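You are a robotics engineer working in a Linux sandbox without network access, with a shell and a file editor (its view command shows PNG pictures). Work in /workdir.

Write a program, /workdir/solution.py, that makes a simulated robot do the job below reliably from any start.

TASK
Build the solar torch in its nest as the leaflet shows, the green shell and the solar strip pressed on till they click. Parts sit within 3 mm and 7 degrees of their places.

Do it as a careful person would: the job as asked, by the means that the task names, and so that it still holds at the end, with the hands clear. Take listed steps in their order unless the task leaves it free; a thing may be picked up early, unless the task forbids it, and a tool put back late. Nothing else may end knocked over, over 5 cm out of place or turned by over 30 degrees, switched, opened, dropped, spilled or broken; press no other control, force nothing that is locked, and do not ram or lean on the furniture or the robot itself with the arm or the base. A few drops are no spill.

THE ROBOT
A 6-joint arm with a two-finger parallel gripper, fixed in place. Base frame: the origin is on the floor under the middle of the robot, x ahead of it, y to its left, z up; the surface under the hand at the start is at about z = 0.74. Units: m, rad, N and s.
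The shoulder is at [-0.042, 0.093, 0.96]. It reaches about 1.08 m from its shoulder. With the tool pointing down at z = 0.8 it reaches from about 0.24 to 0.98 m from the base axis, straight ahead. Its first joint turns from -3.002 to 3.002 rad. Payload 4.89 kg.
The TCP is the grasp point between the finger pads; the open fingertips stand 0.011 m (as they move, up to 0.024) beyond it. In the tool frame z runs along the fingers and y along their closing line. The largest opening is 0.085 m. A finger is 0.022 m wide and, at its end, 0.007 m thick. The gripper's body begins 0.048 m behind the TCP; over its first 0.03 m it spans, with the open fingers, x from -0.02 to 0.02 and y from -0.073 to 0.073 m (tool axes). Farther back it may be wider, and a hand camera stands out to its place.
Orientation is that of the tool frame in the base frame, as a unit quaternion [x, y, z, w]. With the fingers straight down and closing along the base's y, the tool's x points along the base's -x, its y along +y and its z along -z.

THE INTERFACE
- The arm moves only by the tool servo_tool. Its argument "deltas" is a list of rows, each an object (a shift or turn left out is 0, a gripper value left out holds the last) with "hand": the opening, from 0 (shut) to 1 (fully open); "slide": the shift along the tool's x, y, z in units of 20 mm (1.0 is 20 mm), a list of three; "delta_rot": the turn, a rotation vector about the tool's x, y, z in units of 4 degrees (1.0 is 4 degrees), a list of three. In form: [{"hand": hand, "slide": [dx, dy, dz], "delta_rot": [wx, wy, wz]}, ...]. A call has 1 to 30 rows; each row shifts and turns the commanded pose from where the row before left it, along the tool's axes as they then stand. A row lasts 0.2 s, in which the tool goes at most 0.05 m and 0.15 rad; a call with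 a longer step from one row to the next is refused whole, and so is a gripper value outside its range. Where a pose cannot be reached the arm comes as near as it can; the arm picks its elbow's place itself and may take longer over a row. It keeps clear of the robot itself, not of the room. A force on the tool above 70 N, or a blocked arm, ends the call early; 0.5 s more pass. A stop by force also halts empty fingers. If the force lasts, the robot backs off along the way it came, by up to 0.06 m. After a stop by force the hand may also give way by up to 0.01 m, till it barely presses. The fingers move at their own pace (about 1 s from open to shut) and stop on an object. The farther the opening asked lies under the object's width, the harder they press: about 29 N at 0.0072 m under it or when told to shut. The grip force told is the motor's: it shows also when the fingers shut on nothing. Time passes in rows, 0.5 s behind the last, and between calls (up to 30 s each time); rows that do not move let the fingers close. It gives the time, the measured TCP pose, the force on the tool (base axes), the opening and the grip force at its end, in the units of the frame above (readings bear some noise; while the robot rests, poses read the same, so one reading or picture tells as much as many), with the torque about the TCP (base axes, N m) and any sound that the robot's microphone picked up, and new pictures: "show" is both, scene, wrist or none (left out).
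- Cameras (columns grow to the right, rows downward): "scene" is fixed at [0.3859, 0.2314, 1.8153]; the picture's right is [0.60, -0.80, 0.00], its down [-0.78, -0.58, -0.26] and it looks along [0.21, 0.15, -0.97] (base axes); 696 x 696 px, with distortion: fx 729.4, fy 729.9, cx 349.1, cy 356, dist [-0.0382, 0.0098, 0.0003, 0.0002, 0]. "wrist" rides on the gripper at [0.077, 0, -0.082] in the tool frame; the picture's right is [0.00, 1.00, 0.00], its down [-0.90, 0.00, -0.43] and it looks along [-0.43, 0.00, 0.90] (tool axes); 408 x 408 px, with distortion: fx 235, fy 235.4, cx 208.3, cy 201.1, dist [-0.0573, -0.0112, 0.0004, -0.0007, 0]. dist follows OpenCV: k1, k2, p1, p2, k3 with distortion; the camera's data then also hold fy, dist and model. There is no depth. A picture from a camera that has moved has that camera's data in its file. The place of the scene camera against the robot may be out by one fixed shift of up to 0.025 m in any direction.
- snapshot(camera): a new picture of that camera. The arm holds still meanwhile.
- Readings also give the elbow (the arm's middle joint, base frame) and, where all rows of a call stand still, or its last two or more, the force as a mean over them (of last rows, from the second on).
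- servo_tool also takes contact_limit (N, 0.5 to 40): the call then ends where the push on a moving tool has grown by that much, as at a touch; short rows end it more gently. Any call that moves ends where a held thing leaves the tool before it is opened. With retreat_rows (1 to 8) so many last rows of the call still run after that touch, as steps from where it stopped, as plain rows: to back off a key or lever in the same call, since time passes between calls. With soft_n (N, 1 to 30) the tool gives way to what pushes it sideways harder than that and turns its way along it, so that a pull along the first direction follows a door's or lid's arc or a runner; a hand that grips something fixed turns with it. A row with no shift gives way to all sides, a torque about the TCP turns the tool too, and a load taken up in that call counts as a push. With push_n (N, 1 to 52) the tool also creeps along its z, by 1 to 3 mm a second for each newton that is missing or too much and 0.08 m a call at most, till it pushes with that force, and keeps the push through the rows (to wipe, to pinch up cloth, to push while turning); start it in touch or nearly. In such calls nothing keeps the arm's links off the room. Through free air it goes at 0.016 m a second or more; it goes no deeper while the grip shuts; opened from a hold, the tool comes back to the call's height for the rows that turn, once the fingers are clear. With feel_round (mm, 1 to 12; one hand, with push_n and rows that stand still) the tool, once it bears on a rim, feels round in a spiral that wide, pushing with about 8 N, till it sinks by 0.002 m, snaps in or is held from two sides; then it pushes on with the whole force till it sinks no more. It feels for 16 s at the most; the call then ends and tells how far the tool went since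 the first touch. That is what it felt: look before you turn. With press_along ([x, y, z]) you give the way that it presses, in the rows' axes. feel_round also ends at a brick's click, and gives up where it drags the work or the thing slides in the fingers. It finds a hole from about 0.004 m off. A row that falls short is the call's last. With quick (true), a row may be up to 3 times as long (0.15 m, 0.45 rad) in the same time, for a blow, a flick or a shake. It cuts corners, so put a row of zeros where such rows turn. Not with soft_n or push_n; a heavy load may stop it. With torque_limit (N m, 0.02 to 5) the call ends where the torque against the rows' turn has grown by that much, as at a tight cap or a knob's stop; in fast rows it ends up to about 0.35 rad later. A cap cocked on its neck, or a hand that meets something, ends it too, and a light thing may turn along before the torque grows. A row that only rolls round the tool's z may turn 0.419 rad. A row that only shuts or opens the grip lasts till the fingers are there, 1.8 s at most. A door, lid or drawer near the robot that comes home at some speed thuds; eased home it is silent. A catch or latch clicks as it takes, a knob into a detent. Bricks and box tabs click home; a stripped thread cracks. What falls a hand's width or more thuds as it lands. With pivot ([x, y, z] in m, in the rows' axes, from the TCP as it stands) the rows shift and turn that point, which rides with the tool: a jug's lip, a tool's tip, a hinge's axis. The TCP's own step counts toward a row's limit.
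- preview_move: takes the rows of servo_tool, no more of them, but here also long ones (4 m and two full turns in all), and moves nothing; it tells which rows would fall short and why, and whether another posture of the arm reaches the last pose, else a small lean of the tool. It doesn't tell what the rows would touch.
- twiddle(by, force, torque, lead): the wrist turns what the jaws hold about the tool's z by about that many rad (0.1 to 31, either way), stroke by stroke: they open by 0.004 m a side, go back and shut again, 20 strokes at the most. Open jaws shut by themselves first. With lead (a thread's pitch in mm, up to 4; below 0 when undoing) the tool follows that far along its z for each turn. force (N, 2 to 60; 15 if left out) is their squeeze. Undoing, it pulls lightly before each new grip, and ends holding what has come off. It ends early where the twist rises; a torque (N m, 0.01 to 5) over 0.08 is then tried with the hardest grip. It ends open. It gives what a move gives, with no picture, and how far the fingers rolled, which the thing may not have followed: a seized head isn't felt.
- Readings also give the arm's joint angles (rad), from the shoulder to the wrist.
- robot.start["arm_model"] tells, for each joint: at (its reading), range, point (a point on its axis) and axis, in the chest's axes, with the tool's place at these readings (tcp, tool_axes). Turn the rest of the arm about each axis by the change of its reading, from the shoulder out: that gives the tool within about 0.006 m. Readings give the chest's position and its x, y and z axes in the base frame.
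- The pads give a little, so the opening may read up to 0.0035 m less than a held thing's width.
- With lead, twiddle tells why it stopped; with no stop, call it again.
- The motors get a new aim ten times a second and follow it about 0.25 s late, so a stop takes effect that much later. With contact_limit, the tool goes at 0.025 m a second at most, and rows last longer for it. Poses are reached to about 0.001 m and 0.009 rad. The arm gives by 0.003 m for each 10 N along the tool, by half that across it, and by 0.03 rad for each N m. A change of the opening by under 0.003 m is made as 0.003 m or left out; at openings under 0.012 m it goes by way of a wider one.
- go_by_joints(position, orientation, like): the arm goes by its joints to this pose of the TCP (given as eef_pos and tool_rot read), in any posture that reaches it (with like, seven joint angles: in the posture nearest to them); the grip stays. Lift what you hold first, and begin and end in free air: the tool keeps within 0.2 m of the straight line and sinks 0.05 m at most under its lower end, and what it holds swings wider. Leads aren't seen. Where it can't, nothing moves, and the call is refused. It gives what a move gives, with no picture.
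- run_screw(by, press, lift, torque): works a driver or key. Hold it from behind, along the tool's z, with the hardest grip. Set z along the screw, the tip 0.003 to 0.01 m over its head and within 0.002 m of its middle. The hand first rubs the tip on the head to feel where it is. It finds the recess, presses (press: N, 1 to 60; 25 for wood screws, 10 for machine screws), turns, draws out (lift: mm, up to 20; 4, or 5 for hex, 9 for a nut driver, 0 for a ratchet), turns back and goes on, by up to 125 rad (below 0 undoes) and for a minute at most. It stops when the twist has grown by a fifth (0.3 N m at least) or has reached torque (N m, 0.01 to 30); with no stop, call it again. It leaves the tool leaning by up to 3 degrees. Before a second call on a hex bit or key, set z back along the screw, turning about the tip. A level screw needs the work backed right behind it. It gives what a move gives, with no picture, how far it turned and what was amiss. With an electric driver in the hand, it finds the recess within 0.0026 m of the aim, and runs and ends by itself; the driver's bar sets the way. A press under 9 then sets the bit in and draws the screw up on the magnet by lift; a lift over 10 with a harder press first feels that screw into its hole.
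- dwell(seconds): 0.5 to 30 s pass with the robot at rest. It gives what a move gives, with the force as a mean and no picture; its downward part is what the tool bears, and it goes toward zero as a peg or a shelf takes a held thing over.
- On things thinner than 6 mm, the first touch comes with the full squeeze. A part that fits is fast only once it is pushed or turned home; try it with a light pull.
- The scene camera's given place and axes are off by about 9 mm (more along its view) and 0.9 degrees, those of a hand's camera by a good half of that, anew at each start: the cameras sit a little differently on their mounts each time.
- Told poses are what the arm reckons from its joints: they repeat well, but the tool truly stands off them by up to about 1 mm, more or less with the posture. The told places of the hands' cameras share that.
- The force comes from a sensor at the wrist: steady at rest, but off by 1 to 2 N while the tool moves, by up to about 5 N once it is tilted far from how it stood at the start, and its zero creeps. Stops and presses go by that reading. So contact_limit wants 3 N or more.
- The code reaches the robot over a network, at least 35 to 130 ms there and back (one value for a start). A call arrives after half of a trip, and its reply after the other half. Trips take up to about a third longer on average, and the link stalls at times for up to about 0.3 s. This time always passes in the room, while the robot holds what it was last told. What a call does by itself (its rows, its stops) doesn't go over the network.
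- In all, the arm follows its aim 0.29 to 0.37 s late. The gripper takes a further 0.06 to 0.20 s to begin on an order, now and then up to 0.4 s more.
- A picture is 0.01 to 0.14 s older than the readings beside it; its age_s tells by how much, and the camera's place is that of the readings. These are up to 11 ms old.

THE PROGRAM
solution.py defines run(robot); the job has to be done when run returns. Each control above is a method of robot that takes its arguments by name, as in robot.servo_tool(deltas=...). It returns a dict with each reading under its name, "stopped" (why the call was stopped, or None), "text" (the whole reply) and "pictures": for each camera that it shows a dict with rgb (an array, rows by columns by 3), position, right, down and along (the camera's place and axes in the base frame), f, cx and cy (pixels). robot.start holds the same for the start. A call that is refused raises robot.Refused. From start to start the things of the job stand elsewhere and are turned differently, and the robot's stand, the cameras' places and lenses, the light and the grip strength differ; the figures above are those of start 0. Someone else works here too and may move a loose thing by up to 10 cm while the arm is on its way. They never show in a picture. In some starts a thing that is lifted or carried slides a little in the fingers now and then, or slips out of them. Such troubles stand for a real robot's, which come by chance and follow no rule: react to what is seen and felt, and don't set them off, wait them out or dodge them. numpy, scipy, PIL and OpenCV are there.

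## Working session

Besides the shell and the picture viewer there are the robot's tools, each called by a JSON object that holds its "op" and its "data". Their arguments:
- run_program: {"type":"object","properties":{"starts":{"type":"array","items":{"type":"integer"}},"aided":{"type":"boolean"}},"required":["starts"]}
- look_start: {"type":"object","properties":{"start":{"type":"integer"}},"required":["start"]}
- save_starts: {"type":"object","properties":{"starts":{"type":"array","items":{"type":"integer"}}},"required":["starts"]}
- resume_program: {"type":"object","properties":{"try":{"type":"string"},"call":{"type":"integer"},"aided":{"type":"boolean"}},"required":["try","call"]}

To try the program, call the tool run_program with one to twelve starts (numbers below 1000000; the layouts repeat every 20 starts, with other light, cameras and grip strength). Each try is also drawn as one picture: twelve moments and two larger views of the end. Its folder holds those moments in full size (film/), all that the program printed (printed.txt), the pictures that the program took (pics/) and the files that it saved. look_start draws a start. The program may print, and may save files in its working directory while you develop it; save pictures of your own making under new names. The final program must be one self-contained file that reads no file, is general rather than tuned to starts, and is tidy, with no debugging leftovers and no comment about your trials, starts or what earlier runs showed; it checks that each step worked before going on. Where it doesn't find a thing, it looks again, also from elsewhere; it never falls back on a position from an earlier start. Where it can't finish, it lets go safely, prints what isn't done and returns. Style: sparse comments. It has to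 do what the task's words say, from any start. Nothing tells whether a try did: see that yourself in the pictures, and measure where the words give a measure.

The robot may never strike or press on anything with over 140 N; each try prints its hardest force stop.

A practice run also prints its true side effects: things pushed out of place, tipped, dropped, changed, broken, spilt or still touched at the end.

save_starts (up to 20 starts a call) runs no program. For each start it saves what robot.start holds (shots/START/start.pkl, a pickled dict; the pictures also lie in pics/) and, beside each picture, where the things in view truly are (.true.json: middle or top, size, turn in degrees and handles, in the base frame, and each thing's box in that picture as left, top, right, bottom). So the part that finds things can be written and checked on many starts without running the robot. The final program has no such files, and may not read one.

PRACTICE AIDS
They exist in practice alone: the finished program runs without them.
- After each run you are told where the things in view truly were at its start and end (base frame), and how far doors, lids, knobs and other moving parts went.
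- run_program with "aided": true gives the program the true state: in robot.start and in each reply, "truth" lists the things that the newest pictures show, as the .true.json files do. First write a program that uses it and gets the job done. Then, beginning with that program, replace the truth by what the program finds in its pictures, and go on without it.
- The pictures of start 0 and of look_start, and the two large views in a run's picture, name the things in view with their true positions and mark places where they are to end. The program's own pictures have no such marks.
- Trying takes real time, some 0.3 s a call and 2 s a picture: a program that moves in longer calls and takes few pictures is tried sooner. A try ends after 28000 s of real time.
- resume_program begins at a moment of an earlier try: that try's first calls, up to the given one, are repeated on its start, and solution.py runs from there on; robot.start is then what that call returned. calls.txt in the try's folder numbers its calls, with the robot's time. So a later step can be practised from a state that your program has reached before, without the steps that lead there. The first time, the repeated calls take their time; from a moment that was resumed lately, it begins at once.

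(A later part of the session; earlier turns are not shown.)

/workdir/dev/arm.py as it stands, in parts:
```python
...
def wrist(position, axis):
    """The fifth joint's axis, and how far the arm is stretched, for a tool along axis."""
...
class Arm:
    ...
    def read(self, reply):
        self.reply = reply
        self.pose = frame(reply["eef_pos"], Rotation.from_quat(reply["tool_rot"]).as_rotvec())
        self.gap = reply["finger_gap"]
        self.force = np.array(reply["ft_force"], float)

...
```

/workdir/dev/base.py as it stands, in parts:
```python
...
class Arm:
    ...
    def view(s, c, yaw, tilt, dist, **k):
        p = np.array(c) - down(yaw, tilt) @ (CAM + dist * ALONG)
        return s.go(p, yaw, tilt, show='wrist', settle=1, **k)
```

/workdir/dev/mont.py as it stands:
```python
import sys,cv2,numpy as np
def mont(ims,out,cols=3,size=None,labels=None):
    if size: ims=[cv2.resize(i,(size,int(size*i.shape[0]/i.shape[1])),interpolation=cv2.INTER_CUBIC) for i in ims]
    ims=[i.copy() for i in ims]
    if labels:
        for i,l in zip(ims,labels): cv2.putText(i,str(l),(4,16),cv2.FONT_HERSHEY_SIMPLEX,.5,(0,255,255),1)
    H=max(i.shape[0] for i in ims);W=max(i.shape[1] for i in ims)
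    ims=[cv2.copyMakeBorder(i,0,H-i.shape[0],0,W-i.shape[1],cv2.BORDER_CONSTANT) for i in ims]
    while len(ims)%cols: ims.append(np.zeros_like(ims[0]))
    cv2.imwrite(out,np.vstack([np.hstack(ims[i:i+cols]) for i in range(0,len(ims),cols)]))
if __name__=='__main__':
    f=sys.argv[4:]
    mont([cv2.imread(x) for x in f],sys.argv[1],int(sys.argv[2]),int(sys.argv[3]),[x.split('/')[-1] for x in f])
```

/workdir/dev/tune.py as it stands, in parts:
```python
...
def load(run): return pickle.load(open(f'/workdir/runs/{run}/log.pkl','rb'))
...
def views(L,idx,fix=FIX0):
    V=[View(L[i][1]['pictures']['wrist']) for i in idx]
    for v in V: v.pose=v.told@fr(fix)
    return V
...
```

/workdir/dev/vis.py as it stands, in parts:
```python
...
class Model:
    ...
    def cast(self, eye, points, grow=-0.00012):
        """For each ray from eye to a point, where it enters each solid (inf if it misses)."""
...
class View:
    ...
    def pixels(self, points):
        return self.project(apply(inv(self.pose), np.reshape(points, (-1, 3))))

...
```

```bash
mkdir -p /workdir/src; cd /workdir/src; cat > a_geometry.py <<'E'
"""Builds the solar torch in its nest.

Everything is found by matching shape models to pictures of the wrist camera, which is calibrated
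on the fingers and the nest first. Poses are 4 x 4 matrices in metres; shapes are given in mm.
"""
from dataclasses import dataclass, field
from itertools import product

import cv2
import numpy as np
from scipy.spatial import ConvexHull
from scipy.spatial.transform import Rotation

MM = 0.001
DEG = np.pi / 180
X, Y, Z = np.eye(3)


# ---------------------------------------------------------------- poses

def frame(shift=(0, 0, 0), turn=(0, 0, 0)):
    pose = np.eye(4)
    pose[:3, :3] = cv2.Rodrigues(np.array(turn, float))[0]
    pose[:3, 3] = shift
    return pose


def flat(position, yaw):
    return frame(position, yaw * Z)


def from_axes(position, y, z):
    pose = frame(position)
    pose[:3, :3] = np.array([np.cross(y, z), y, z]).T
    return pose


def inv(pose):
    out = np.eye(4)
    out[:3, :3] = pose[:3, :3].T
    out[:3, 3] = -pose[:3, :3].T @ pose[:3, 3]
    return out


def apply(pose, points):
    return np.asarray(points) @ pose[:3, :3].T + pose[:3, 3]


def moved(pose, shift=(0, 0, 0), turn=(0, 0, 0)):
    """The pose shifted, and turned about its own origin, along the base's axes."""
    out = frame(pose[:3, 3] + shift, turn)
    out[:3, :3] = out[:3, :3] @ pose[:3, :3]
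    return out


def turn_of(pose):
    return Rotation.from_matrix(pose[:3, :3]).as_rotvec()


def yaw_of(pose):
    return np.arctan2(pose[1, 0], pose[0, 0])


def apart(a, b):
    """Distance and angle between two poses."""
    return np.linalg.norm(a[:3, 3] - b[:3, 3]), np.linalg.norm(turn_of(inv(a) @ b))


def unit(v):
    return v / (np.linalg.norm(v, axis=-1, keepdims=True) + 1e-12)


E
cat > b_shapes.py <<'E'
# ---------------------------------------------------------------- shapes

TABLE, DARK, PALE, RED, YELLOW, GREEN, BOARD, WOOD, NAVY, GLASS, SHINY = range(11)
PLAIN, HOLLOW, BLANK = range(3)


class Model:
    """Convex solids as (points, colour, kind) and lines as (points, normal of their surface).

    A hollow solid shows only its round outline and hides none of the lines; a blank one shows no edges.
    """

    def __init__(self, solids, lines=()):
        points, ends, normals, planes, owners, self.solids = [], [], [], [], [], []
        count = 0
        for corners, colour, kind in solids:
            corners = np.array(corners, float) * MM
            hull = ConvexHull(corners)
            faces = hull.equations
            planes.append(faces[np.unique(faces.round(5), axis=0, return_index=True)[1]])
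            self.solids.append((slice(count, count + len(corners)), colour))
            for i, k in product(range(len(faces)), range(3)):
                j = hull.neighbors[i, k]
                pair = faces[[i, j], :3]
                cut = kind == HOLLOW and max(np.abs(pair[:, 0]).max(), pair[:, 2].max()) > 0.9999
                if i < j and pair[0] @ pair[1] < 0.9999 and kind != BLANK and not cut:
                    ends.append(np.delete(hull.simplices[i], k) + count)
                    normals.append(pair)
                    owners.append(kind)
            points.append(corners)
            count += len(corners)
        for path, normal in lines:
            for i in range(count, count + len(path) - 1):
                ends.append((i, i + 1))
                normals.append((normal, normal))
                owners.append(PLAIN)
            points.append(np.array(path, float) * MM)
            count += len(path)
        self.points = np.vstack(points)
        self.ends = np.array(ends, int).reshape(-1, 2)
        self.normals = np.array(normals, float).reshape(-1, 2, 3)
        bend = (self.normals[:, 0] * self.normals[:, 1]).sum(1)
        self.outer = np.array(owners) == HOLLOW
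        self.sharp = ((bend < 0.6) | (bend > 0.99995)) & ~self.outer
        self.hollow = np.array([kind == HOLLOW for _, _, kind in solids])
        self.planes = np.vstack(planes)
        self.first = np.cumsum([0] + [len(p) for p in planes[:-1]])
        self.low, self.high = self.points.min(0), self.points.max(0)
        self.middle = (self.low + self.high) / 2
        self.radius = np.linalg.norm(self.points - self.middle, axis=1).max()

    def crossed(self, eye, points, grow=-0.12 * MM):
        """Which solids lie between the eye and each point."""
        height = self.planes[:, :3] @ eye + self.planes[:, 3] - grow
        rate = (points - eye) @ self.planes[:, :3].T
        rate[np.abs(rate) < 1e-12] = 1e-12
        share = -height / rate
        enter = np.maximum.reduceat(np.where(rate < 0, share, -np.inf), self.first, axis=1)
        leave = np.minimum.reduceat(np.where(rate > 0, share, np.inf), self.first, axis=1)
        return (enter < leave) & (leave > 0) & (enter < 1)

    def distance(self, points, far=0.03):
        """The least signed distance of the points from the model, or a little less."""
        points = points[((points > self.low - far) & (points < self.high + far)).all(1)]
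        if len(points) == 0:
            return far
        heights = points @ self.planes[:, :3].T + self.planes[:, 3]
        return min(np.maximum.reduceat(heights, self.first, axis=1).min(), far)

    def outline(self, eye, step):
        """Points on the edges seen from the eye, step radians apart, and the edges' directions."""
        a, b = self.points[self.ends[:, 0]], self.points[self.ends[:, 1]]
        facing = (self.normals * unit(eye - (a + b) / 2)[:, None]).sum(2)
        seen = (facing[:, 0] * facing[:, 1] < 0) | (self.sharp & (facing.max(1) > 0.05))
        steps = np.linalg.norm(unit(a - eye) - unit(b - eye), axis=1) / step
        counts = np.where(seen & (steps > 0.4), np.ceil(steps), 0).astype(int)
        edge = np.repeat(np.arange(len(counts)), counts)
        share = (np.arange(len(edge)) - np.repeat(np.cumsum(counts) - counts, counts) + 0.5) / counts[edge]
        points = a[edge] + (b - a)[edge] * share[:, None]
        free = ~(self.crossed(eye, points) & (self.outer[edge, None] | ~self.hollow)).any(1)
        return points[free], unit(b - a)[edge[free]]

    def skin(self, step):
        """Points along all the edges."""
        a, b = self.points[self.ends[:, 0]], self.points[self.ends[:, 1]]
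        points = np.vstack([np.linspace(p, q, int(np.linalg.norm(q - p) / step) + 2) for p, q in zip(a, b)])
        return points[np.unique(np.floor(points / step * 2), axis=0, return_index=True)[1]]


def box(x0, x1, y0, y1, z0, z1):
    return list(product((x0, x1), (y0, y1), (z0, z1)))


def prism(axis, outline, a, b):
    return [np.insert(np.array(p, float), axis, t) for p in outline for t in (a, b)]


def turned(*profile, sides=24):
    """A round body about x, from (x, radius) pairs."""
    return [(x, r * np.cos(a), r * np.sin(a)) for x, r in profile for a in np.arange(sides) * 2 * np.pi / sides]


def arch(side, power, *profile):
    """Half a body above (side 1) or below z = 0, from (x, half width, height) sections."""
    angles = np.linspace(0, np.pi, 15)
    across = np.sign(np.cos(angles)) * np.abs(np.cos(angles)) ** (2 / power)
    up = np.abs(np.sin(angles).round(9)) ** (2 / power)
    return [(x, w * u, side * h * v) for x, w, h in profile for u, v in zip(across, up)]


def line(z, *path):
    return [(x, y, z) for x, y in path], Z


def loop(x0, x1, y0, y1, z):
    return line(z, (x0, y0), (x1, y0), (x1, y1), (x0, y1), (x0, y0))


def circle(x, y, z, radius):
    return line(z, *[(x + radius * np.cos(a), y + radius * np.sin(a)) for a in np.linspace(0, 2 * np.pi, 11)])


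def shell(side, colour, kind):
    body = arch(side, 3.9, (-84, 17.2, 13.4), (-82.8, 19.8, 16), (-80, 21, 17.1), (50, 21, 17.1))
    head = arch(side, 2, (34, 19, 14), (49, 25.2, 25), (55, 27, 27), (63, 28.1, 28.1), (73.8, 28.1, 28.1))
    bezel = arch(side, 2, (70, 26.1, 26.1), (84.2, 26.1, 26.1))
    return [(points, colour, kind) for points in (body, head, bezel)]


def lower_shell():
    rim = [(-84, 0), (-84, 17), (-82.8, 19.8), (-80, 21), (34, 21), (39, 21.7), (44, 23.1), (49, 25.1), (54, 26.7),
           (59, 27.7), (64, 28.1), (74, 28.1), (74.5, 26.2), (84.2, 26.2), (84.2, 20.6), (80.7, 20.6), (80.7, 23.7),
           (77, 23.7), (77, 20.5), (75, 20.5), (75, 23), (69.8, 23), (69.8, 25.5)]
    solids = shell(-1, YELLOW, HOLLOW)
    lines = [loop(22.5, 41, -8.3, 8.3, -4), loop(24.2, 39.4, -6.5, 6.5, -4), loop(43.2, 45.2, -12, 12, -2.6)]
    lines += [loop(x - 1, x + 1, y, 17, -2.9) for x, y in ((-56.9, -17), (-8.8, -17), (-2.8, -5), (16.2, -5))]
    for s in (1, -1):
        solids.append((box(-80, 34, s * 18.7, s * 20, -8, 0), YELLOW, BLANK))
        lines += [line(0, *[(x, s * y) for x, y in rim]), line(0, (-81, 0), (-81, s * 18.55), (34, s * 18.55)),
                  loop(46.8, 50.9, s * 8.4, s * 20.8, 0)]
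        lines += [line(0, (x - 1.1, s * 18), (x - 1.1, s * 13.4), (x + 1.1, s * 13.4), (x + 1.1, s * 18))
                  for x in (-69.8, -61.7, -47.8, -17.8)]
    return Model(solids, lines)


def upper_shell():
    pads = [(box(-11.5, 31.5, s * 19, s * 22, 2, 11), SHINY, BLANK) for s in (1, -1)]
    return Model(shell(1, GREEN, PLAIN) + pads, [loop(-56.5, 33.7, -13.3, 13.3, 18.3)])


def nest():
    def post(inner, outer, top):
        return [(inner, 8), (outer, 8), (outer, top), (inner + 2.3 * np.sign(inner), top), (inner, top - 2.3)]

    solids = [box(-112, 112, -50, 50, 0, 8), box(60, 72, -12, 12, 8, 12.1)]
    solids += [prism(1, post(s * 85, s * 95, 31.5), -12, 12) for s in (1, -1)]
    for a, b in ((-74, -58), (2, 18)):
        solids += [box(a, b, -21.35, 21.35, 8, 23.3)] + [prism(0, post(s * 21.35, s * 33, 35.4), a, b) for s in (1, -1)]
    return Model([(points, PALE, PLAIN) for points in solids])


def rack():
    shown = [box(-125, 125, -35, 35, 0, 7.8)] + [box(-90 + s * 1.3, -90 + s * 7.6, -20, 20, 7.8, 16.5) for s in (1, -1)]
    shown += [box(x - 3, x + 3, -20, 20, 7.8, 18) for x in (39.5, 103)]
    cradle = [box(-40, -34, -13, 13, 7.8, 23), box(-18, -10, -18, 18, 7.8, 12)]
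    return Model([(points, WOOD, PLAIN) for points in shown] + [(points, WOOD, BLANK) for points in cradle])


def pin_block():
    solids = [(box(-7, 7, -13, 13, 0, 20.8), PALE, PLAIN), (box(-15, -7, -10.4, 10.4, 0, 1.7), PALE, PLAIN)]
    solids += [(box(-14.5, -7, s * 5.4, s * 7.2, 4.9, 11.1), SHINY, PLAIN) for s in (1, -1)]
    return Model(solids, [loop(-0.9, 4.05, s * 4.8, s * 7.8, 20.9) for s in (1, -1)])


def battery():
    solids = [(box(-22.2, 12.2, -12.9, 12.9, 0, 22), DARK, BLANK), (box(12.2, 22.2, -12.9, 12.9, 0, 21.5), DARK, BLANK),
              (box(12.2, 22.2, -12.9, 12.9, 21.5, 22), RED, BLANK), (box(-22.2, 22.2, -12.9, 12.9, 0, 22), None, PLAIN)]
    return Model(solids, [line(22, (12.2, -12.9), (12.2, 12.9))])


def circuit_board():
    outline = [(u * (7.8 - dx), 0.85 + v * (5 - dy)) for u, v in product((1, -1), repeat=2) for dx, dy in ((1.2, 0), (0, 1.2))]
    solids = [(box(-13.5, 13.5, -13, 13, 0, 1.7), BOARD, PLAIN), (prism(2, outline, 1.7, 13.6), RED, PLAIN),
              (box(-3, 3, -10.6, -8.4, 1.7, 3), SHINY, PLAIN)]
    return Model(solids, [circle(s * 9.55, -9.1, 1.7, 2.1) for s in (1, -1)])


def switch():
    solids = [(box(-6.9, 6.9, -5.95, 5.95, 0, 12.9), SHINY, PLAIN), (box(-6.9, 6.9, -5.95, 5.95, 12.9, 19.5), DARK, PLAIN)]
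    return Model(solids, [loop(x - 0.6, x + 0.6, -1.3, 1.3, 21.2) for x in (-4.4, 0, 4.4)])


def lamp_cup():
    pieces = [turned((-14, 8), (-7.4, 8), sides=16), turned((-7.4, 8.3), (2.1, 15.6), (11.5, 20.5)), turned((11.5, 22.6), (14, 22.6))]
    return Model([(points, GLASS, PLAIN) for points in pieces])


def finger_pads():
    outline = [(-11, -26.5), (-11, 8), (-8, 11), (8, 11), (11, 8), (11, -26.5)]
    solids, lines = [], []
    for s in (1, -1):
        solids += [(prism(1, outline, s * 42.6, s * 49.25), DARK, PLAIN), (box(-13, 13, s * 49.3, s * 75, -60, 5), DARK, BLANK)]
        lines.append(([(11, s * 44.1, 8), (11, s * 44.1, -26.5)], X))
    return Model(solids, lines)


E
cat > ../dev/t1.py <<'E'
import sys; sys.path.insert(0,'/workdir/dev')
import tune as tn
exec(open('/workdir/src/a_geometry.py').read()+open('/workdir/src/b_shapes.py').read())
np.set_printoptions(precision=2,suppress=True,linewidth=200)
L=tn.load('006_start0'); import pickle
rk=pickle.load(open('rack0.pkl','rb'))[0]
lens=Model([(turned((-1.1,22.4),(1.1,22.4)),GLASS,PLAIN)]); strip=Model([(box(-43.6,43.6,-12.4,12.4,0,2.8),NAVY,PLAIN)])
sets=[('board',circuit_board(),flat((.5505,-.050,.74),0),range(16,24)),('pin',pin_block(),flat((.6465,.001,.74),np.pi),range(28,36)),('bat',battery(),flat((.4525,.001,.74),0),range(40,48)),
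('low',lower_shell(),pickle.load(open('low0.pkl','rb'))[0],range(52,62)),('up',upper_shell(),flat((.3518,.4026,.74),-.006),range(66,76)),('lens',lens,rk@frame((-.0902,0,.0306)),range(76,88)),('cup',lamp_cup(),rk@frame((-.027,0,.0308)),range(76,94)),('strip',strip,rk@frame((.0776,.003,.018)),range(88,94)),('rack',Model([(box(-125,-100,-35,25,0,8),WOOD,0),(box(-70,-55,-35,35,0,8),WOOD,0)]),rk,range(76,88)),('nest',nest(),flat((.5997,.3747,.74),-np.pi/4),range(76,82))]
def feat(rgb):
    r,g,b=np.moveaxis(rgb,-1,0); m=(r+g+b)/3+10
    return np.stack([np.log(m),(r-g)/m,((r+g)/2-b)/m],-1)
for n,m,P,ids in sets:
    acc={}
    for v in tn.views(L,ids):
        f=feat(cv2.GaussianBlur(v.rgb,(0,0),.7)); t=(np.abs(f[...,1]+.25)<.1)&(np.abs(f[...,2]+.3)<.12); f[...,0]-=np.median(f[...,0][t])
        lab=np.full((408,408),255,np.uint8); eye=inv(P)@v.pose[:,3]
        for sl,c in sorted(m.solids,key=lambda s:-np.linalg.norm(m.points[s[0]].mean(0)-eye[:3])):
            if c is not None: cv2.fillConvexPoly(lab,cv2.convexHull(v.pixels(apply(P,m.points[sl])).round().astype(np.int32)),c)
        lab[250:]=255
        for c in np.unique(lab)[:-1]: acc.setdefault(c,[]).append(f[cv2.erode((lab==c).astype(np.uint8),np.ones((3,3)))>0])
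        if n in('board','bat','up'):
            ring=(cv2.dilate((lab<255).astype(np.uint8),np.ones((15,15)))>0)&(cv2.dilate((lab<255).astype(np.uint8),np.ones((5,5)))==0); ring[250:]=0
            acc.setdefault(0,[]).append(f[ring])
    for c,a in acc.items():
        a=np.vstack(a); q=np.percentile(a,[5,25,50,75,95],axis=0); print(n,c,'v',q[:,0],'a',q[:,1],'b',q[:,2])
E
cd ../dev; python t1.py
```

```text
board 3 v [-1.07 -0.64 -0.32 -0.2   0.1 ] a [0.31 0.68 0.88 1.02 1.1 ] b [0.28 0.46 0.55 0.63 0.68]
board 6 v [-1.22 -0.83 -0.65 -0.47 -0.21] a [-0.72 -0.57 -0.44 -0.29 -0.07] b [-0.09  0.07  0.12  0.17  0.22]
board 10 v [-0.21  0.03  0.14  0.24  0.31] a [0.   0.09 0.13 0.14 0.16] b [0.28 0.29 0.31 0.32 0.33]
board 0 v [-0.35 -0.19 -0.07  0.02  0.21] a [-0.24 -0.23 -0.22 -0.2  -0.16] b [-0.32 -0.31 -0.3  -0.28 -0.23]
pin 2 v [-0.62 -0.11  0.3   0.47  0.69] a [-0.04  0.02  0.04  0.05  0.13] b [-0.06  0.02  0.06  0.07  0.24]
pin 10 v [-0.7  -0.48 -0.33 -0.21  0.1 ] a [-0.17 -0.05  0.    0.05  0.07] b [-0.22 -0.04  0.03  0.1   0.14]
bat 1 v [-1.11 -0.79 -0.65 -0.43  0.02] a [-0.2  -0.06  0.03  0.03  0.05] b [-0.27 -0.11  0.02  0.03  0.05]
bat 3 v [-0.37 -0.18 -0.03  0.23  0.62] a [0.13 0.53 0.88 1.08 1.21] b [0.08 0.3  0.5  0.63 0.71]
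bat 0 v [-1.03 -0.42 -0.15  0.12  0.54] a [-0.24 -0.23 -0.21 -0.16  0.05] b [-0.33 -0.31 -0.28 -0.22  0.03]
low 4 v [-0.89 -0.48 -0.18  0.07  0.3 ] a [0.13 0.25 0.29 0.32 0.4 ] b [0.6  1.02 1.15 1.24 1.33]
up 5 v [-0.57 -0.23 -0.13 -0.05  0.18] a [-1.58 -1.41 -1.31 -1.18 -0.81] b [0.42 0.7  0.79 0.85 0.99]
up 10 v [-0.52 -0.23  0.01  0.2   0.43] a [-1.35 -0.7  -0.18 -0.05 -0.01] b [0.01 0.03 0.13 0.43 0.84]
up 0 v [-0.98 -0.45 -0.18 -0.07  0.1 ] a [-0.32 -0.25 -0.23 -0.22 -0.18] b [-0.3  -0.28 -0.26 -0.23 -0.18]
lens 9 v [-0.    0.09  0.15  0.22  0.39] a [-0.06  0.06  0.08  0.1   0.2 ] b [-0.08  0.09  0.12  0.16  0.29]
cup 9 v [-0.07  0.14  0.29  0.41  0.63] a [-0.06  0.02  0.04  0.06  0.23] b [-0.09  0.04  0.07  0.1   0.38]
strip 8 v [-1.55 -1.34 -1.17 -1.03 -0.13] a [-0.16 -0.11 -0.05 -0.    0.11] b [-0.74 -0.55 -0.36 -0.16  0.1 ]
rack 7 v [-0.08  0.09  0.18  0.25  0.35] a [0.07 0.23 0.26 0.27 0.3 ] b [0.12 0.4  0.43 0.45 0.47]
nest 2 v [-0.23  0.14  0.24  0.32  0.42] a [-0.    0.02  0.03  0.03  0.05] b [-0.01  0.04  0.04  0.05  0.11]
```

```bash
cd /workdir/src; python - <<'E'
s=open('b_shapes.py').read()
old=s[s.index("    def crossed(self"):s.index("    def distance(self")]
new='''    def cast(self, eye, points, grow=-0.12 * MM):
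        """At which share of the way from the eye to each point each solid is entered; inf if never."""
        height = self.planes[:, :3] @ eye + self.planes[:, 3] - grow
        rate = (points - eye) @ self.planes[:, :3].T
        rate[np.abs(rate) < 1e-12] = 1e-12
        share = -height / rate
        enter = np.maximum.reduceat(np.where(rate < 0, share, -np.inf), self.first, axis=1)
        leave = np.minimum.reduceat(np.where(rate > 0, share, np.inf), self.first, axis=1)
        return np.where((enter < leave) & (leave > 0), enter, np.inf)

    def hits(self, pose, eye, points, grow=0.0):
        """The first such share and the colour met there, with the model at a pose."""
        eye, points = apply(inv(pose), eye), apply(inv(pose), points)
        near = np.linalg.norm(np.cross(unit(points - eye), self.middle - eye), axis=1) < self.radius + abs(grow)
        share, colour = np.full(len(points), np.inf), np.zeros(len(points), int)
        for chunk in np.array_split(np.flatnonzero(near), near.sum() // 4000 + 1):
            shares = self.cast(eye, points[chunk], grow)
            share[chunk], colour[chunk] = shares.min(1), self.colours[shares.argmin(1)]
        return share, colour

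'''
s=s.replace(old,new)
s=s.replace("free = ~(self.crossed(eye, points) & (","free = ~((self.cast(eye, points) < 1) & (")
s=s.replace("self.solids.append((slice(count, count + len(corners)), colour))","self.solids.append(slice(count, count + len(corners)))")
s=s.replace("        self.hollow = ","        self.colours = np.array([colour for _, colour, _ in solids])\n        self.hollow = ")
s=s.replace("NAVY, GLASS, SHINY = range(11)","NAVY, GLASS, ANY = range(11)").replace("SHINY","ANY").replace("22), None, PLAIN)]","22), ANY, PLAIN)]")
s=s.replace("""              (box(-3, 3, -10.6, -8.4, 1.7, 3), ANY, PLAIN)]
""","""              (box(-3, 3, -10.6, -8.4, 1.7, 3), WOOD, PLAIN)]
    solids += [(box(x - 1.7, x + 1.7, 8.2, 10.8, 1.7, 3), DARK, BLANK) for x in (-9, -3, 3, 9)]
""")
s=s.replace('''def finger_pads():
    outline = [(-11, -26.5), (-11, 8), (-8, 11), (8, 11), (11, 8), (11, -26.5)]
    solids, lines = [], []
    for s in (1, -1):
        solids += [(prism(1, outline, s * 42.6, s * 49.25), DARK, PLAIN), (box(-13, 13, s * 49.3, s * 75, -60, 5), DARK, BLANK)]
        lines.append(([(11, s * 44.1, 8), (11, s * 44.1, -26.5)], X))
    return Model(solids, lines)
''','''def leaflet():
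    return Model([(prism(0, [(0, 0), (135, 265), (193, 0)], -210, 210), PALE, PLAIN)])


def tip(gap):
    """How far the fingertips stand beyond the TCP."""
    return np.interp(gap / MM, [0, 9, 17, 30, 42, 51, 68.5, 85.3], [24.1, 24.5, 24.4, 23.5, 22.3, 20.9, 17, 11]) * MM


def pad(gap, side):
    end, inner = tip(gap) / MM, gap / MM / 2
    outline = [(s * x, end - z) for s in (1, -1) for x, z in ((8, 0), (11, 3), (11, 37.5))]
    return prism(1, outline, side * inner, side * (inner + 6.65))


def finger_pads(gap):
    end, inner = tip(gap) / MM, gap / MM / 2
    solids, lines = [], []
    for s in (1, -1):
        solids += [(pad(gap, s), DARK, PLAIN), (box(-13, 13, s * (inner + 6.7), s * 75, -60, end - 6), DARK, BLANK)]
        lines.append(([(11, s * (inner + 1.5), end - z) for z in (3, 37.5)], X))
    return Model(solids, lines)


@lru_cache(None)
def gripper(gap_mm):
    """The fingers and the palm, in the tool's frame."""
    end, inner = tip(gap_mm * MM) / MM, gap_mm / 2
    solids = [box(-20, 20, -73, 73, -78, -48), box(-36, 36, -36, 36, -78, -66)]
    for s in (1, -1):
        back = [(8, 3, 7, end - 5), (10, 3, 12, end - 13), (12, 3, 15, end - 38)]
        link = [(15, inner + 4, inner + 21, end - 35), (20, 0.45 * inner + 2, 64 + 0.2 * inner, -50)]
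        solids += [pad(gap_mm * MM, s),
                   [p for x, a, b, z in back for p in box(-x, x, s * (inner + a), s * (inner + b), z, z)],
                   [p for x, a, b, z in link for p in box(-x, x, s * a, s * b, z, z)]]
    return Model([(points, DARK, PLAIN) for points in solids])


@lru_cache(None)
def hand_points(gap_mm):
    """Points on the gripper, its camera and the wrist."""
    bulk = [box(30, 97, -24, 24, -120, -68), box(-62, 40, -40, 40, -160, -95), box(-55, 55, -55, 55, -300, -160)]
    pads = Model([(pad(gap_mm * MM, s), DARK, PLAIN) for s in (1, -1)])
    return np.vstack([pads.skin(3 * MM), gripper(gap_mm).skin(9 * MM), Model([(p, DARK, PLAIN) for p in bulk]).skin(0.025)])
''')
open('b_shapes.py','w').write(s)
s=open('a_geometry.py').read()
s=s.replace("from dataclasses import dataclass, field\n","from dataclasses import dataclass\nfrom functools import lru_cache\n")
open('a_geometry.py','w').write(s)
E
cat > c_things.py <<'E'
# ---------------------------------------------------------------- things

@dataclass(eq=False)
class Thing:
    """Lengths in mm.

    ups: the directions that can point up when it lies on a top, the usual one first.
    seat: its place in the torch; floor: how low the fingertips may go there.
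    grips: (x, y, height of the fingertips, turn, width) from above, the best first.
    holds: (middle, closing axis, width) for taking it from any side.
    symmetry: HALF if a half turn about z changes nothing, ROUND if no turn about x does.
    """

    name: str
    model: Model
    ups: tuple = (Z,)
    seat: tuple = None
    floor: float = 0.0
    grips: tuple = ()
    holds: tuple = ()
    symmetry: int = 0
    pose: np.ndarray = None

    @property
    def middle(self):
        return apply(self.pose, self.model.middle)

    def resting(self, up, yaw, point):
        """Its pose with that direction up and its middle over a point of the top that bears it."""
        up = unit(np.array(up, float))
        pose = frame(turn=yaw * Z) @ inv(from_axes((0, 0, 0), unit(np.cross(up, X if abs(up[0]) < 0.8 else -Z)), up))
        pose[:3, 3] = point - apply(pose, self.model.middle) * (1, 1, 0) - (self.model.points @ up).min() * Z
        return pose

    def like(self, pose, wanted):
        """Of the poses that look the same, the one nearest to the wanted one."""
        if self.symmetry == ROUND:
            axis = pose[:3, 0] * (-1 if self.model.high[0] < 3 * MM and pose[:3, 0] @ wanted[:3, 0] < 0 else 1)
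            y = unit(wanted[:3, 1] - axis * (axis @ wanted[:3, 1]) + np.cross(wanted[:3, 2], axis))
            return from_axes(pose[:3, 3], y, np.cross(axis, y))
        if self.symmetry == HALF and pose[:3, 0] @ wanted[:3, 0] < 0:
            return pose @ frame(turn=np.pi * Z)
        return pose


HALF, ROUND = 1, 2
PARTING = 39.9 * MM
RACK_PLACES = {"lamp cup": (-27, 0, 30.7), "lens": (-90, 0, 30.5), "solar strip": (75, 0, 18)}


def make_parts():
    """The parts in the leaflet's order."""
    return [
        Thing("lower shell", lower_shell(), [(0.077, 0, 1), -Z], (0, 0, 0), -25,
              [(x, 0, z, 0, 42) for z in (-14, -9) for x in (-12, -22, -34, -44)],
              [((x, 0, -6), Y, 42) for x in (0, 20, -25, -55)]),
        Thing("pin block", pin_block(), [Z, -X, Y, -Y, -Z, (1, 0, 0.8)], (-65.5, 0, -13), 0.7,
              [(0, 0, z, 0, 26) for z in (10.5, 14, 16.5)],
              [((0, 0, 10.5), Y, 26), ((0, 0, 16), X, 14), ((0, 0, 10.4), Z, 21)]),
        Thing("battery", battery(), [Z, Y, -Y, -Z, X, -X], (-32.85, 0, -13), 0.7,
              [(x, 0, z, 0, 26) for z in (10.5, 14, 17) for x in (0, -9, 9)],
              [((0, 0, 11), Y, 26), ((0, 0, 11), X, 45), ((0, 0, 11), Z, 22)]),
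        Thing("circuit board", circuit_board(), [Z, -Z, (0, 1, -0.65), (0, -1, -0.55), (1, 0, -0.5), (-1, 0, -0.5)],
              (6.7, 0, -2.9), 2.8, [(0, 0.85, z, 0, 10) for z in (5, 8)],
              [((0, 0.85, 9), Y, 10), ((0, 0.85, 9), X, 15.6), ((0, 0, 1), Y, 26), ((0, 0, 1), X, 27), ((0, 0.85, 6.8), Z, 13.6)]),
        Thing("switch", switch(), [Z, Y, X, -Z], (31.8, 0, -13), -2.6,
              [(0, 0, z, 0, 12) for z in (9.5, 13.5, 15.5)],
              [((0, 0, 10), Y, 12), ((0, 0, 10), X, 14), ((0, 0, 10), Z, 20)], HALF),
        Thing("lamp cup", lamp_cup(), [(0.57, 0, 1), -X, X], (60.2, 0, -0.4), 0.5,
              [(12.7, 0, z, 0, 45) for z in (-1, 2.5)],
              [((12.7, 0, 0), Y, 45), ((-10.7, 0, 0), Y, 16)], ROUND),
        Thing("lens", Model([(turned((-1.1, 22.4), (1.1, 22.4)), GLASS, PLAIN)]), [X], (78.85, 0, -1.2), 23,
              [(0, 0, z, 90, 2.3) for z in (12.5, 17)], [((0, 0, 0), Y, 45)], ROUND),
        Thing("green shell", upper_shell(), [Z, (-0.077, 0, -1)], (0, 0, 0), -4,
              [(x, 0, z, 0, 42) for z in (1.5, 5) for x in (-10, 8, -26, -42)],
              [((x, 0, 6), Y, 42) for x in (0, 20, -25, -55)]),
        Thing("solar strip", Model([(box(-43.7, 43.7, -12.4, 12.4, 0, 2.8), NAVY, PLAIN)]), [Z], (-11.4, 0, 16.3), 18.8,
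              [(x, 0, z, 0, 25) for z in (-1, 0.5) for x in (0, -10, 10)],
              [((x, 0, 1.4), Y, 25) for x in (0, -15, 15)], HALF),
    ]


E
cat > d_vision.py <<'E'
# ---------------------------------------------------------------- vision

# Mean and spread of each colour: log brightness against the table's, red - green, yellow - blue.
PALETTE = np.array([
    [(0.0, -0.22, -0.29), (0.5, 0.06, 0.075)],
    [(-0.7, 0.0, -0.02), (0.36, 0.07, 0.09)],
    [(0.3, 0.03, 0.05), (0.36, 0.055, 0.075)],
    [(-0.25, 0.8, 0.5), (0.45, 0.3, 0.19)],
    [(-0.2, 0.28, 1.08), (0.5, 0.13, 0.27)],
    [(-0.15, -1.25, 0.75), (0.4, 0.35, 0.24)],
    [(-0.6, -0.46, 0.13), (0.4, 0.19, 0.13)],
    [(0.1, 0.24, 0.41), (0.4, 0.07, 0.1)],
    [(-1.15, -0.05, -0.33), (0.3, 0.1, 0.27)],
    [(0.25, -0.02, -0.01), (0.25, 0.1, 0.14)],
], np.float32)


class View:
    """A picture of the wrist camera, with the hand's pose and opening."""

    def __init__(self, picture, tool, gap, mount):
        self.tool, self.gap, self.mount = tool, gap, mount
        rgb = np.asarray(picture["rgb"], np.float32)
        self.size = np.array(rgb.shape[1::-1])
        self.focal = np.array([picture["f"], picture.get("fy", picture["f"])])
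        self.centre = np.array([picture["cx"], picture["cy"]])
        self.dist = np.array(picture.get("dist", np.zeros(5)), float)
        mix = np.array([[1 / 3, 1 / 3, 1 / 3], [1, -1, 0], [0.5, 0.5, -1]], np.float32)
        self.image = rgb @ mix.T * np.float32([1, 0.7, 0.8])
        tones = cv2.GaussianBlur(rgb, (0, 0), 0.7) @ mix.T
        level = tones[..., :1] + 10
        tones = np.dstack([np.log(level), tones[..., 1:] / level])
        table = (np.abs(tones[..., 1:] - PALETTE[TABLE, 0, 1:]) < 0.11).all(2)
        if table.sum() > 500:
            usual = np.median(tones[table], axis=0)
            tones -= usual - PALETTE[TABLE, 0]
            share = cv2.blur(np.float32(table), (121, 121))
            tones[..., 0] -= 0.7 * cv2.blur(tones[..., 0] * table, (121, 121)) / (share + 0.05)
        else:
            tones[..., 0] -= np.median(tones[..., 0])
        self.tones = tones

    @property
    def pose(self):
        return self.tool @ self.mount

    @property
    def eye(self):
        return self.pose[:3, 3]

    def project(self, points):
        """Pixels of points in the camera's frame."""
        x, y = (points[:, :2] / np.maximum(points[:, 2:], 1e-4)).T
        k1, k2, p1, p2, k3 = self.dist
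        r = np.minimum(x * x + y * y, 2.2)
        gain = 1 + r * (k1 + r * (k2 + r * k3))
        return self.centre + self.focal * np.stack([x * gain + 2 * p1 * x * y + p2 * (r + 2 * x * x),
                                                    y * gain + p1 * (r + 2 * y * y) + 2 * p2 * x * y], 1)

    def inside(self, pixels):
        return ((pixels > 3) & (pixels < self.size - 4)).all(1)

    def masked(self, points, margin):
        """Which points are behind the gripper."""
        return gripper(round(self.gap / MM)).hits(self.tool, self.eye, points, margin)[0] < 1


def sample(image, pixels):
    pixels = np.asarray(pixels, np.float32)
    return cv2.remap(image, pixels[..., 0], pixels[..., 1], cv2.INTER_CUBIC, borderMode=cv2.BORDER_REPLICATE)


class Edges:
    """A model's visible edges, each point paired with an edge of the picture within reach (pixels)."""

    SPACING = 2.0

    def __init__(self, view, model, seen, reach, hidden):
        self.view = view
        points, directions = model.outline(inv(seen)[:3, 3], self.SPACING / view.focal[0])
        local = apply(seen, points)
        pixels = view.project(local)
        keep = view.inside(pixels) & (local[:, 2] > 0.02) & ~hidden(apply(view.pose, local))
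        self.points, pixels = points[keep], pixels[keep]
        along = unit(view.project(apply(seen, self.points + 1e-4 * directions[keep])) - pixels)
        self.normals = along @ np.array([[0, 1], [-1, 0]])
        self.targets, self.weights, self.clear = pixels, np.zeros(len(pixels)), np.zeros(len(pixels))
        if len(pixels) == 0:
            return
        across = np.abs(self.normals @ pixels.T - (self.normals * pixels).sum(1, keepdims=True))
        beside = np.abs(along @ pixels.T - (along * pixels).sum(1, keepdims=True)) < 0.6 * self.SPACING
        self.clear = np.interp(np.where(beside & (across > 0.35), across, 99).min(1), [1.6, 3.2], [0.1, 1])
        steps = np.arange(-np.ceil(reach) - 1.5, np.ceil(reach) + 1.6, 0.5)
        path = pixels[:, None] + self.normals[:, None] * steps[:, None]
        profile = sum(sample(view.image, path + along[:, None] * t) for t in (-0.9, 0, 0.9)) / 3
        slope = np.linalg.norm(profile[:, 3:] - profile[:, :-3], axis=2) / 1.5
        where, inner = (steps[3:] + steps[:-3]) / 2, slope[:, 1:-1]
        peaks = (inner >= slope[:, :-2]) & (inner > slope[:, 2:])
        merit = peaks * np.sqrt(inner) * np.exp(-0.5 * (where[1:-1] / (0.7 * reach)) ** 2)
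        best, rows = merit.argmax(1) + 1, np.arange(len(pixels))
        left, top, right = (slope[rows, best + i] for i in (-1, 0, 1))
        offset = where[best] + 0.25 * np.clip((left - right) / np.minimum(left - 2 * top + right, -1e-6), -1, 1)
        self.targets = pixels + self.normals * offset[:, None]
        self.weights = self.clear * (merit.max(1) > 0) * np.interp(top, [2.5, 6, 14], [0, 0.6, 1])

    def errors(self, seen):
        return ((self.view.project(apply(seen, self.points)) - self.targets) * self.normals).sum(1)


def solve(terms, spread, reaches):
    """The unknowns that lay the models on the pictures' edges, and the share of edges that then match.

    A term is (view, model, its pose in the camera's frame as a function of the unknowns, test for hidden points).
    """
    spread = np.array(spread, float)
    x = np.zeros(len(spread))
    for reach in reaches:
        matches = [(Edges(view, model, seen(x), reach, hidden), seen) for view, model, seen, hidden in terms]
        for _ in range(2):
            hessian, gradient = np.diag(spread ** -2), x / spread ** 2
            for edges, seen in matches:
                error = edges.errors(seen(x))
                slopes = np.array([edges.errors(seen(x + step)) - error for step in 1e-6 * np.eye(len(x))]) / 1e-6
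                weight = edges.weights / (1 + (error / (0.35 * reach)) ** 2) ** 2
                hessian, gradient = hessian + slopes * weight @ slopes.T, gradient + slopes @ (weight * error)
            x = x - np.linalg.solve(hessian, gradient)
    matched = sum(edges.weights @ np.exp(-0.5 * (edges.errors(seen(x)) / 0.6) ** 2) for edges, seen in matches)
    return x, matched / (sum(edges.clear.sum() for edges, _ in matches) + 5)


def hidden_by(view, others):
    def hidden(points):
        out = view.masked(points, 0.7 * MM)
        for other in others:
            out |= other.model.hits(other.pose, view.eye, points, -2 * MM * other.model.hollow.any())[0] < 0.995
        return out

    return hidden


def fit(model, views, pose, others, shift, turn, reaches=(4, 3, 2, 1.5), axes=np.eye(3)):
    """Refines a pose by edges; shift (mm) and turn (degrees) tell how far off it may be along the axes."""
    centre = frame(model.middle)

    def placed(x):
        return moved(pose @ centre, axes @ x[:3], axes @ x[3:]) @ inv(centre)

    terms = [(v, model, lambda x, back=inv(v.pose): back @ placed(x), hidden_by(v, others)) for v in views]
    x, quality = solve(terms, np.r_[np.multiply(shift, MM), np.multiply(turn, DEG)], reaches)
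    return placed(x), quality


class Plan:
    """A picture laid on a level plane, with the evidence for each colour against what is known to be there."""

    def __init__(self, view, centre, half, step, others):
        self.eye, self.centre, self.step = view.eye, np.array(centre, float), step
        self.half = int(np.ceil(half / step))
        side = np.arange(-self.half, self.half + 1) * step
        shape = (len(side), len(side))
        points = (self.centre + side[None, :, None] * X + side[:, None, None] * Y).reshape(-1, 3)
        pixels = view.project(apply(inv(view.pose), points))
        tones = sample(view.tones, pixels.reshape(*shape, 2)).reshape(-1, 1, 3)
        likeness = np.exp(-0.4 * (((tones - PALETTE[:, 0]) / PALETTE[:, 1]) ** 2).sum(2))
        seen = view.inside(pixels)
        seen[seen] = ~view.masked(points[seen], 1.5 * MM)
        depth, behind = np.full(len(points), np.inf), np.full(len(points), TABLE)
        for other in others:
            share, colour = other.model.hits(other.pose, view.eye, points, 0.5 * step)
            behind, depth = np.where(share < depth, colour, behind), np.minimum(share, depth)
        seen &= (depth > 1) & (behind != ANY)
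        known = likeness[np.arange(len(points)), behind % ANY][:, None]
        floor = np.maximum(known, 0.06)
        self.evidence = np.float32((likeness - floor) / (likeness + floor) * seen[:, None]).reshape(*shape, -1)
        self.stray = np.float32(np.clip(1 - known[:, 0] / 0.12, 0, 1) * seen).reshape(shape)

    def point(self, column, row):
        return self.centre + np.array([column - self.half, row - self.half, 0]) * self.step

    def own(self, model):
        return self.evidence[..., np.setdiff1d(model.colours, ANY)].max(2).clip(0)

    def paint(self, model, pose, half):
        """The model's colours on the middle of the plane, and -1 beside it."""
        points = apply(pose, model.points)
        rays = points - self.eye
        spots = self.eye + rays * ((self.centre[2] - self.eye[2]) / np.minimum(rays[:, 2:], -0.02))
        spots = np.int32(((spots - self.centre)[:, :2] / self.step + half) * 16)
        canvas = np.full((2 * half + 1,) * 2, -1, np.int16)
        order = [-np.linalg.norm(rays[solid].mean(0)) if model.colours[i] != ANY else -9 for i, solid in enumerate(model.solids)]
        order[0] = min(order[0], -8) if model.colours[0] == BOARD and pose[2, 2] > 0.5 else order[0]
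        for i in np.argsort(order):
            cv2.fillConvexPoly(canvas, cv2.convexHull(spots[model.solids[i]]), int(model.colours[i]), cv2.LINE_8, 4)
        return canvas

    def scores(self, model, pose, half, own):
        """How well the model explains the plane at each shift, in pixels, and its coloured area."""
        canvas = self.paint(model, pose, half)
        body = np.uint8(canvas >= 0)
        ring = np.float32(cv2.dilate(body, np.ones((7, 7))) > cv2.dilate(body, np.ones((3, 3))))
        total = -cv2.matchTemplate(0.6 * own + 0.4 * self.stray, ring, cv2.TM_CCORR)
        for colour in np.setdiff1d(model.colours, ANY):
            total += cv2.matchTemplate(np.ascontiguousarray(self.evidence[..., colour]), np.float32(canvas == colour), cv2.TM_CCORR)
        return total, ((canvas >= 0) & (canvas != ANY)).sum()


def match_colours(thing, views, poses, reach, others, cells=16):
    """Slides each pose about by up to reach; gives (gain in m2, share of the thing that matches, pose), best first."""
    model = thing.model
    step, half = model.radius / cells, int(1.5 * cells) + 3
    centre = np.mean([apply(pose, model.middle) for pose in poses], axis=0)
    plans = [Plan(view, centre, reach + half * step, step, others) for view in views]
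    owns = [plan.own(model) for plan in plans]
    found = []
    for pose in poses:
        total, area = (sum(a) for a in zip(*(plan.scores(model, pose, half, own) for plan, own in zip(plans, owns))))
        row, column = np.unravel_index(total.argmax(), total.shape)
        shift = plans[0].point(column + half, row + half) - centre
        found.append((total.max() * step ** 2, total.max() / (area + 1), moved(pose, shift)))
    return sorted(found, key=lambda item: -item[0])


def blobs(thing, plan, count):
    """The likeliest places for a thing on a plane."""
    own, size = plan.own(thing.model), thing.model.radius / plan.step
    bump = cv2.GaussianBlur(own, (0, 0), 0.4 * size) - 0.8 * cv2.GaussianBlur(np.maximum(own, plan.stray), (0, 0), size)
    rows, columns = np.nonzero((bump == cv2.dilate(bump, np.ones((int(size) + 2,) * 2))) & (bump > 0.03))
    return [plan.point(columns[i], rows[i]) for i in np.argsort(-bump[rows, columns])[:count]]


def find_mount(view):
    """The camera's pose on the hand, roughly, from the fingers in one picture."""
    pads, seen = finger_pads(view.gap), inv(view.mount)
    edges = Edges(view, pads, seen, 1, lambda points: np.zeros(len(points), bool))
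    grey = cv2.GaussianBlur(np.log(view.image[..., 0] + 10), (0, 0), 1.5)
    slope = np.dstack([cv2.Sobel(grey, -1, 1, 0), cv2.Sobel(grey, -1, 0, 1)])

    def merit(shift):
        pixels = view.project(apply(seen, edges.points) - shift).round().astype(int).clip(0, view.size - 1)
        return np.sqrt(np.abs((slope[pixels[:, 1], pixels[:, 0]] * edges.normals).sum(1))).mean()

    side, deep = np.arange(-19.5, 20, 1.5) * MM, np.arange(-27, 28, 3) * MM
    rough = view.mount @ frame(max(np.array(list(product(side, side, deep))), key=merit))
    term = (view, pads, lambda x: inv(rough @ frame(x[:3], x[3:])), lambda points: np.zeros(len(points), bool))
    x, _ = solve([term], [0.005] * 3 + [0.004] * 3, (4, 3, 2, 1.5))
    return rough @ frame(x[:3], x[3:])


E
cat > ../dev/lib.py <<'E'
import sys,pickle,time,glob,json; sys.path.insert(0,'/workdir/dev')
from mont import mont
exec(compile(''.join(open(f).read() for f in sorted(glob.glob('/workdir/src/[a-z]_*.py'))),'/workdir/dev/all.py','exec'))
open('/workdir/dev/all.py','w').write(''.join(open(f).read() for f in sorted(glob.glob('/workdir/src/[a-z]_*.py'))))
np.set_printoptions(precision=2,suppress=True,linewidth=200)
def load(run): return pickle.load(open(glob.glob(f'/workdir/runs/{run}*/log.pkl')[0],'rb'))
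MOUNT0=frame((.0769,0,-.0815),(0,np.radians(-25.51),0))@frame(turn=(0,0,np.pi/2))
FIX0=frame(np.array([1.80,-1.50,10.6])*MM,np.array([-7.3,1.2,-4.4])*MM)
def tool(r): return frame(r['eef_pos'],Rotation.from_quat(r['tool_rot']).as_rotvec())
def mk(r,mount=MOUNT0@FIX0):
    v=View(r['pictures']['wrist'],tool(r),r['finger_gap'],mount); v.rgb=r['pictures']['wrist']['rgb']; return v
def overlay(v,items,scale=2,crop=None,col=(0,0,255)):
    im=cv2.resize((255*(v.rgb[...,::-1]/255.)**.8).astype(np.uint8),None,fx=scale,fy=scale,interpolation=cv2.INTER_CUBIC)
    for m,P in items:
        pts,_=m.outline((inv(P)@v.pose)[:3,3],2.5/235); px=v.project(apply(inv(v.pose)@P,pts))
        for p in px[v.inside(px)]: cv2.circle(im,tuple(np.round(((p+.5)*scale-.5)*16).astype(int)),12,col,-1,cv2.LINE_AA,4)
    if crop is not None:
        c=(v.project(apply(inv(v.pose),[crop[0]]))[0]*scale).astype(int); r=int(crop[1]*scale)
        im=cv2.getRectSubPix(im,(2*r,2*r),tuple(map(float,c)))
    return im
def pr(P): return '%s %s'%(P[:3,3]*1e3,np.degrees(Rotation.from_matrix(P[:3,:3]).as_euler('xyz')))
E
cat > ../dev/t1.py <<'E'
from lib import *
L=load('007'); ims=[]
for i in (0,3,23,39,40):
    v=mk(L[i][1]); ims.append(overlay(v,[(gripper(round(v.gap/MM)),v.tool)],1.5)[200:])
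st=pickle.load(open('../shots/18/start.pkl','rb')); v=mk(st,MOUNT0); t=time.time(); v.mount=find_mount(v); print(time.time()-t,pr(inv(MOUNT0)@v.mount))
ims.append(overlay(v,[(gripper(85),v.tool)],1.5)[200:])
mont(ims,'../pics/a.png',3)
print(len(hand_points(30)))
E
cd ../dev; python t1.py
```

```text
0.9734563827514648 [ -0.14   3.9  -12.23] [ 0.02  0.08 -0.19]
706
```

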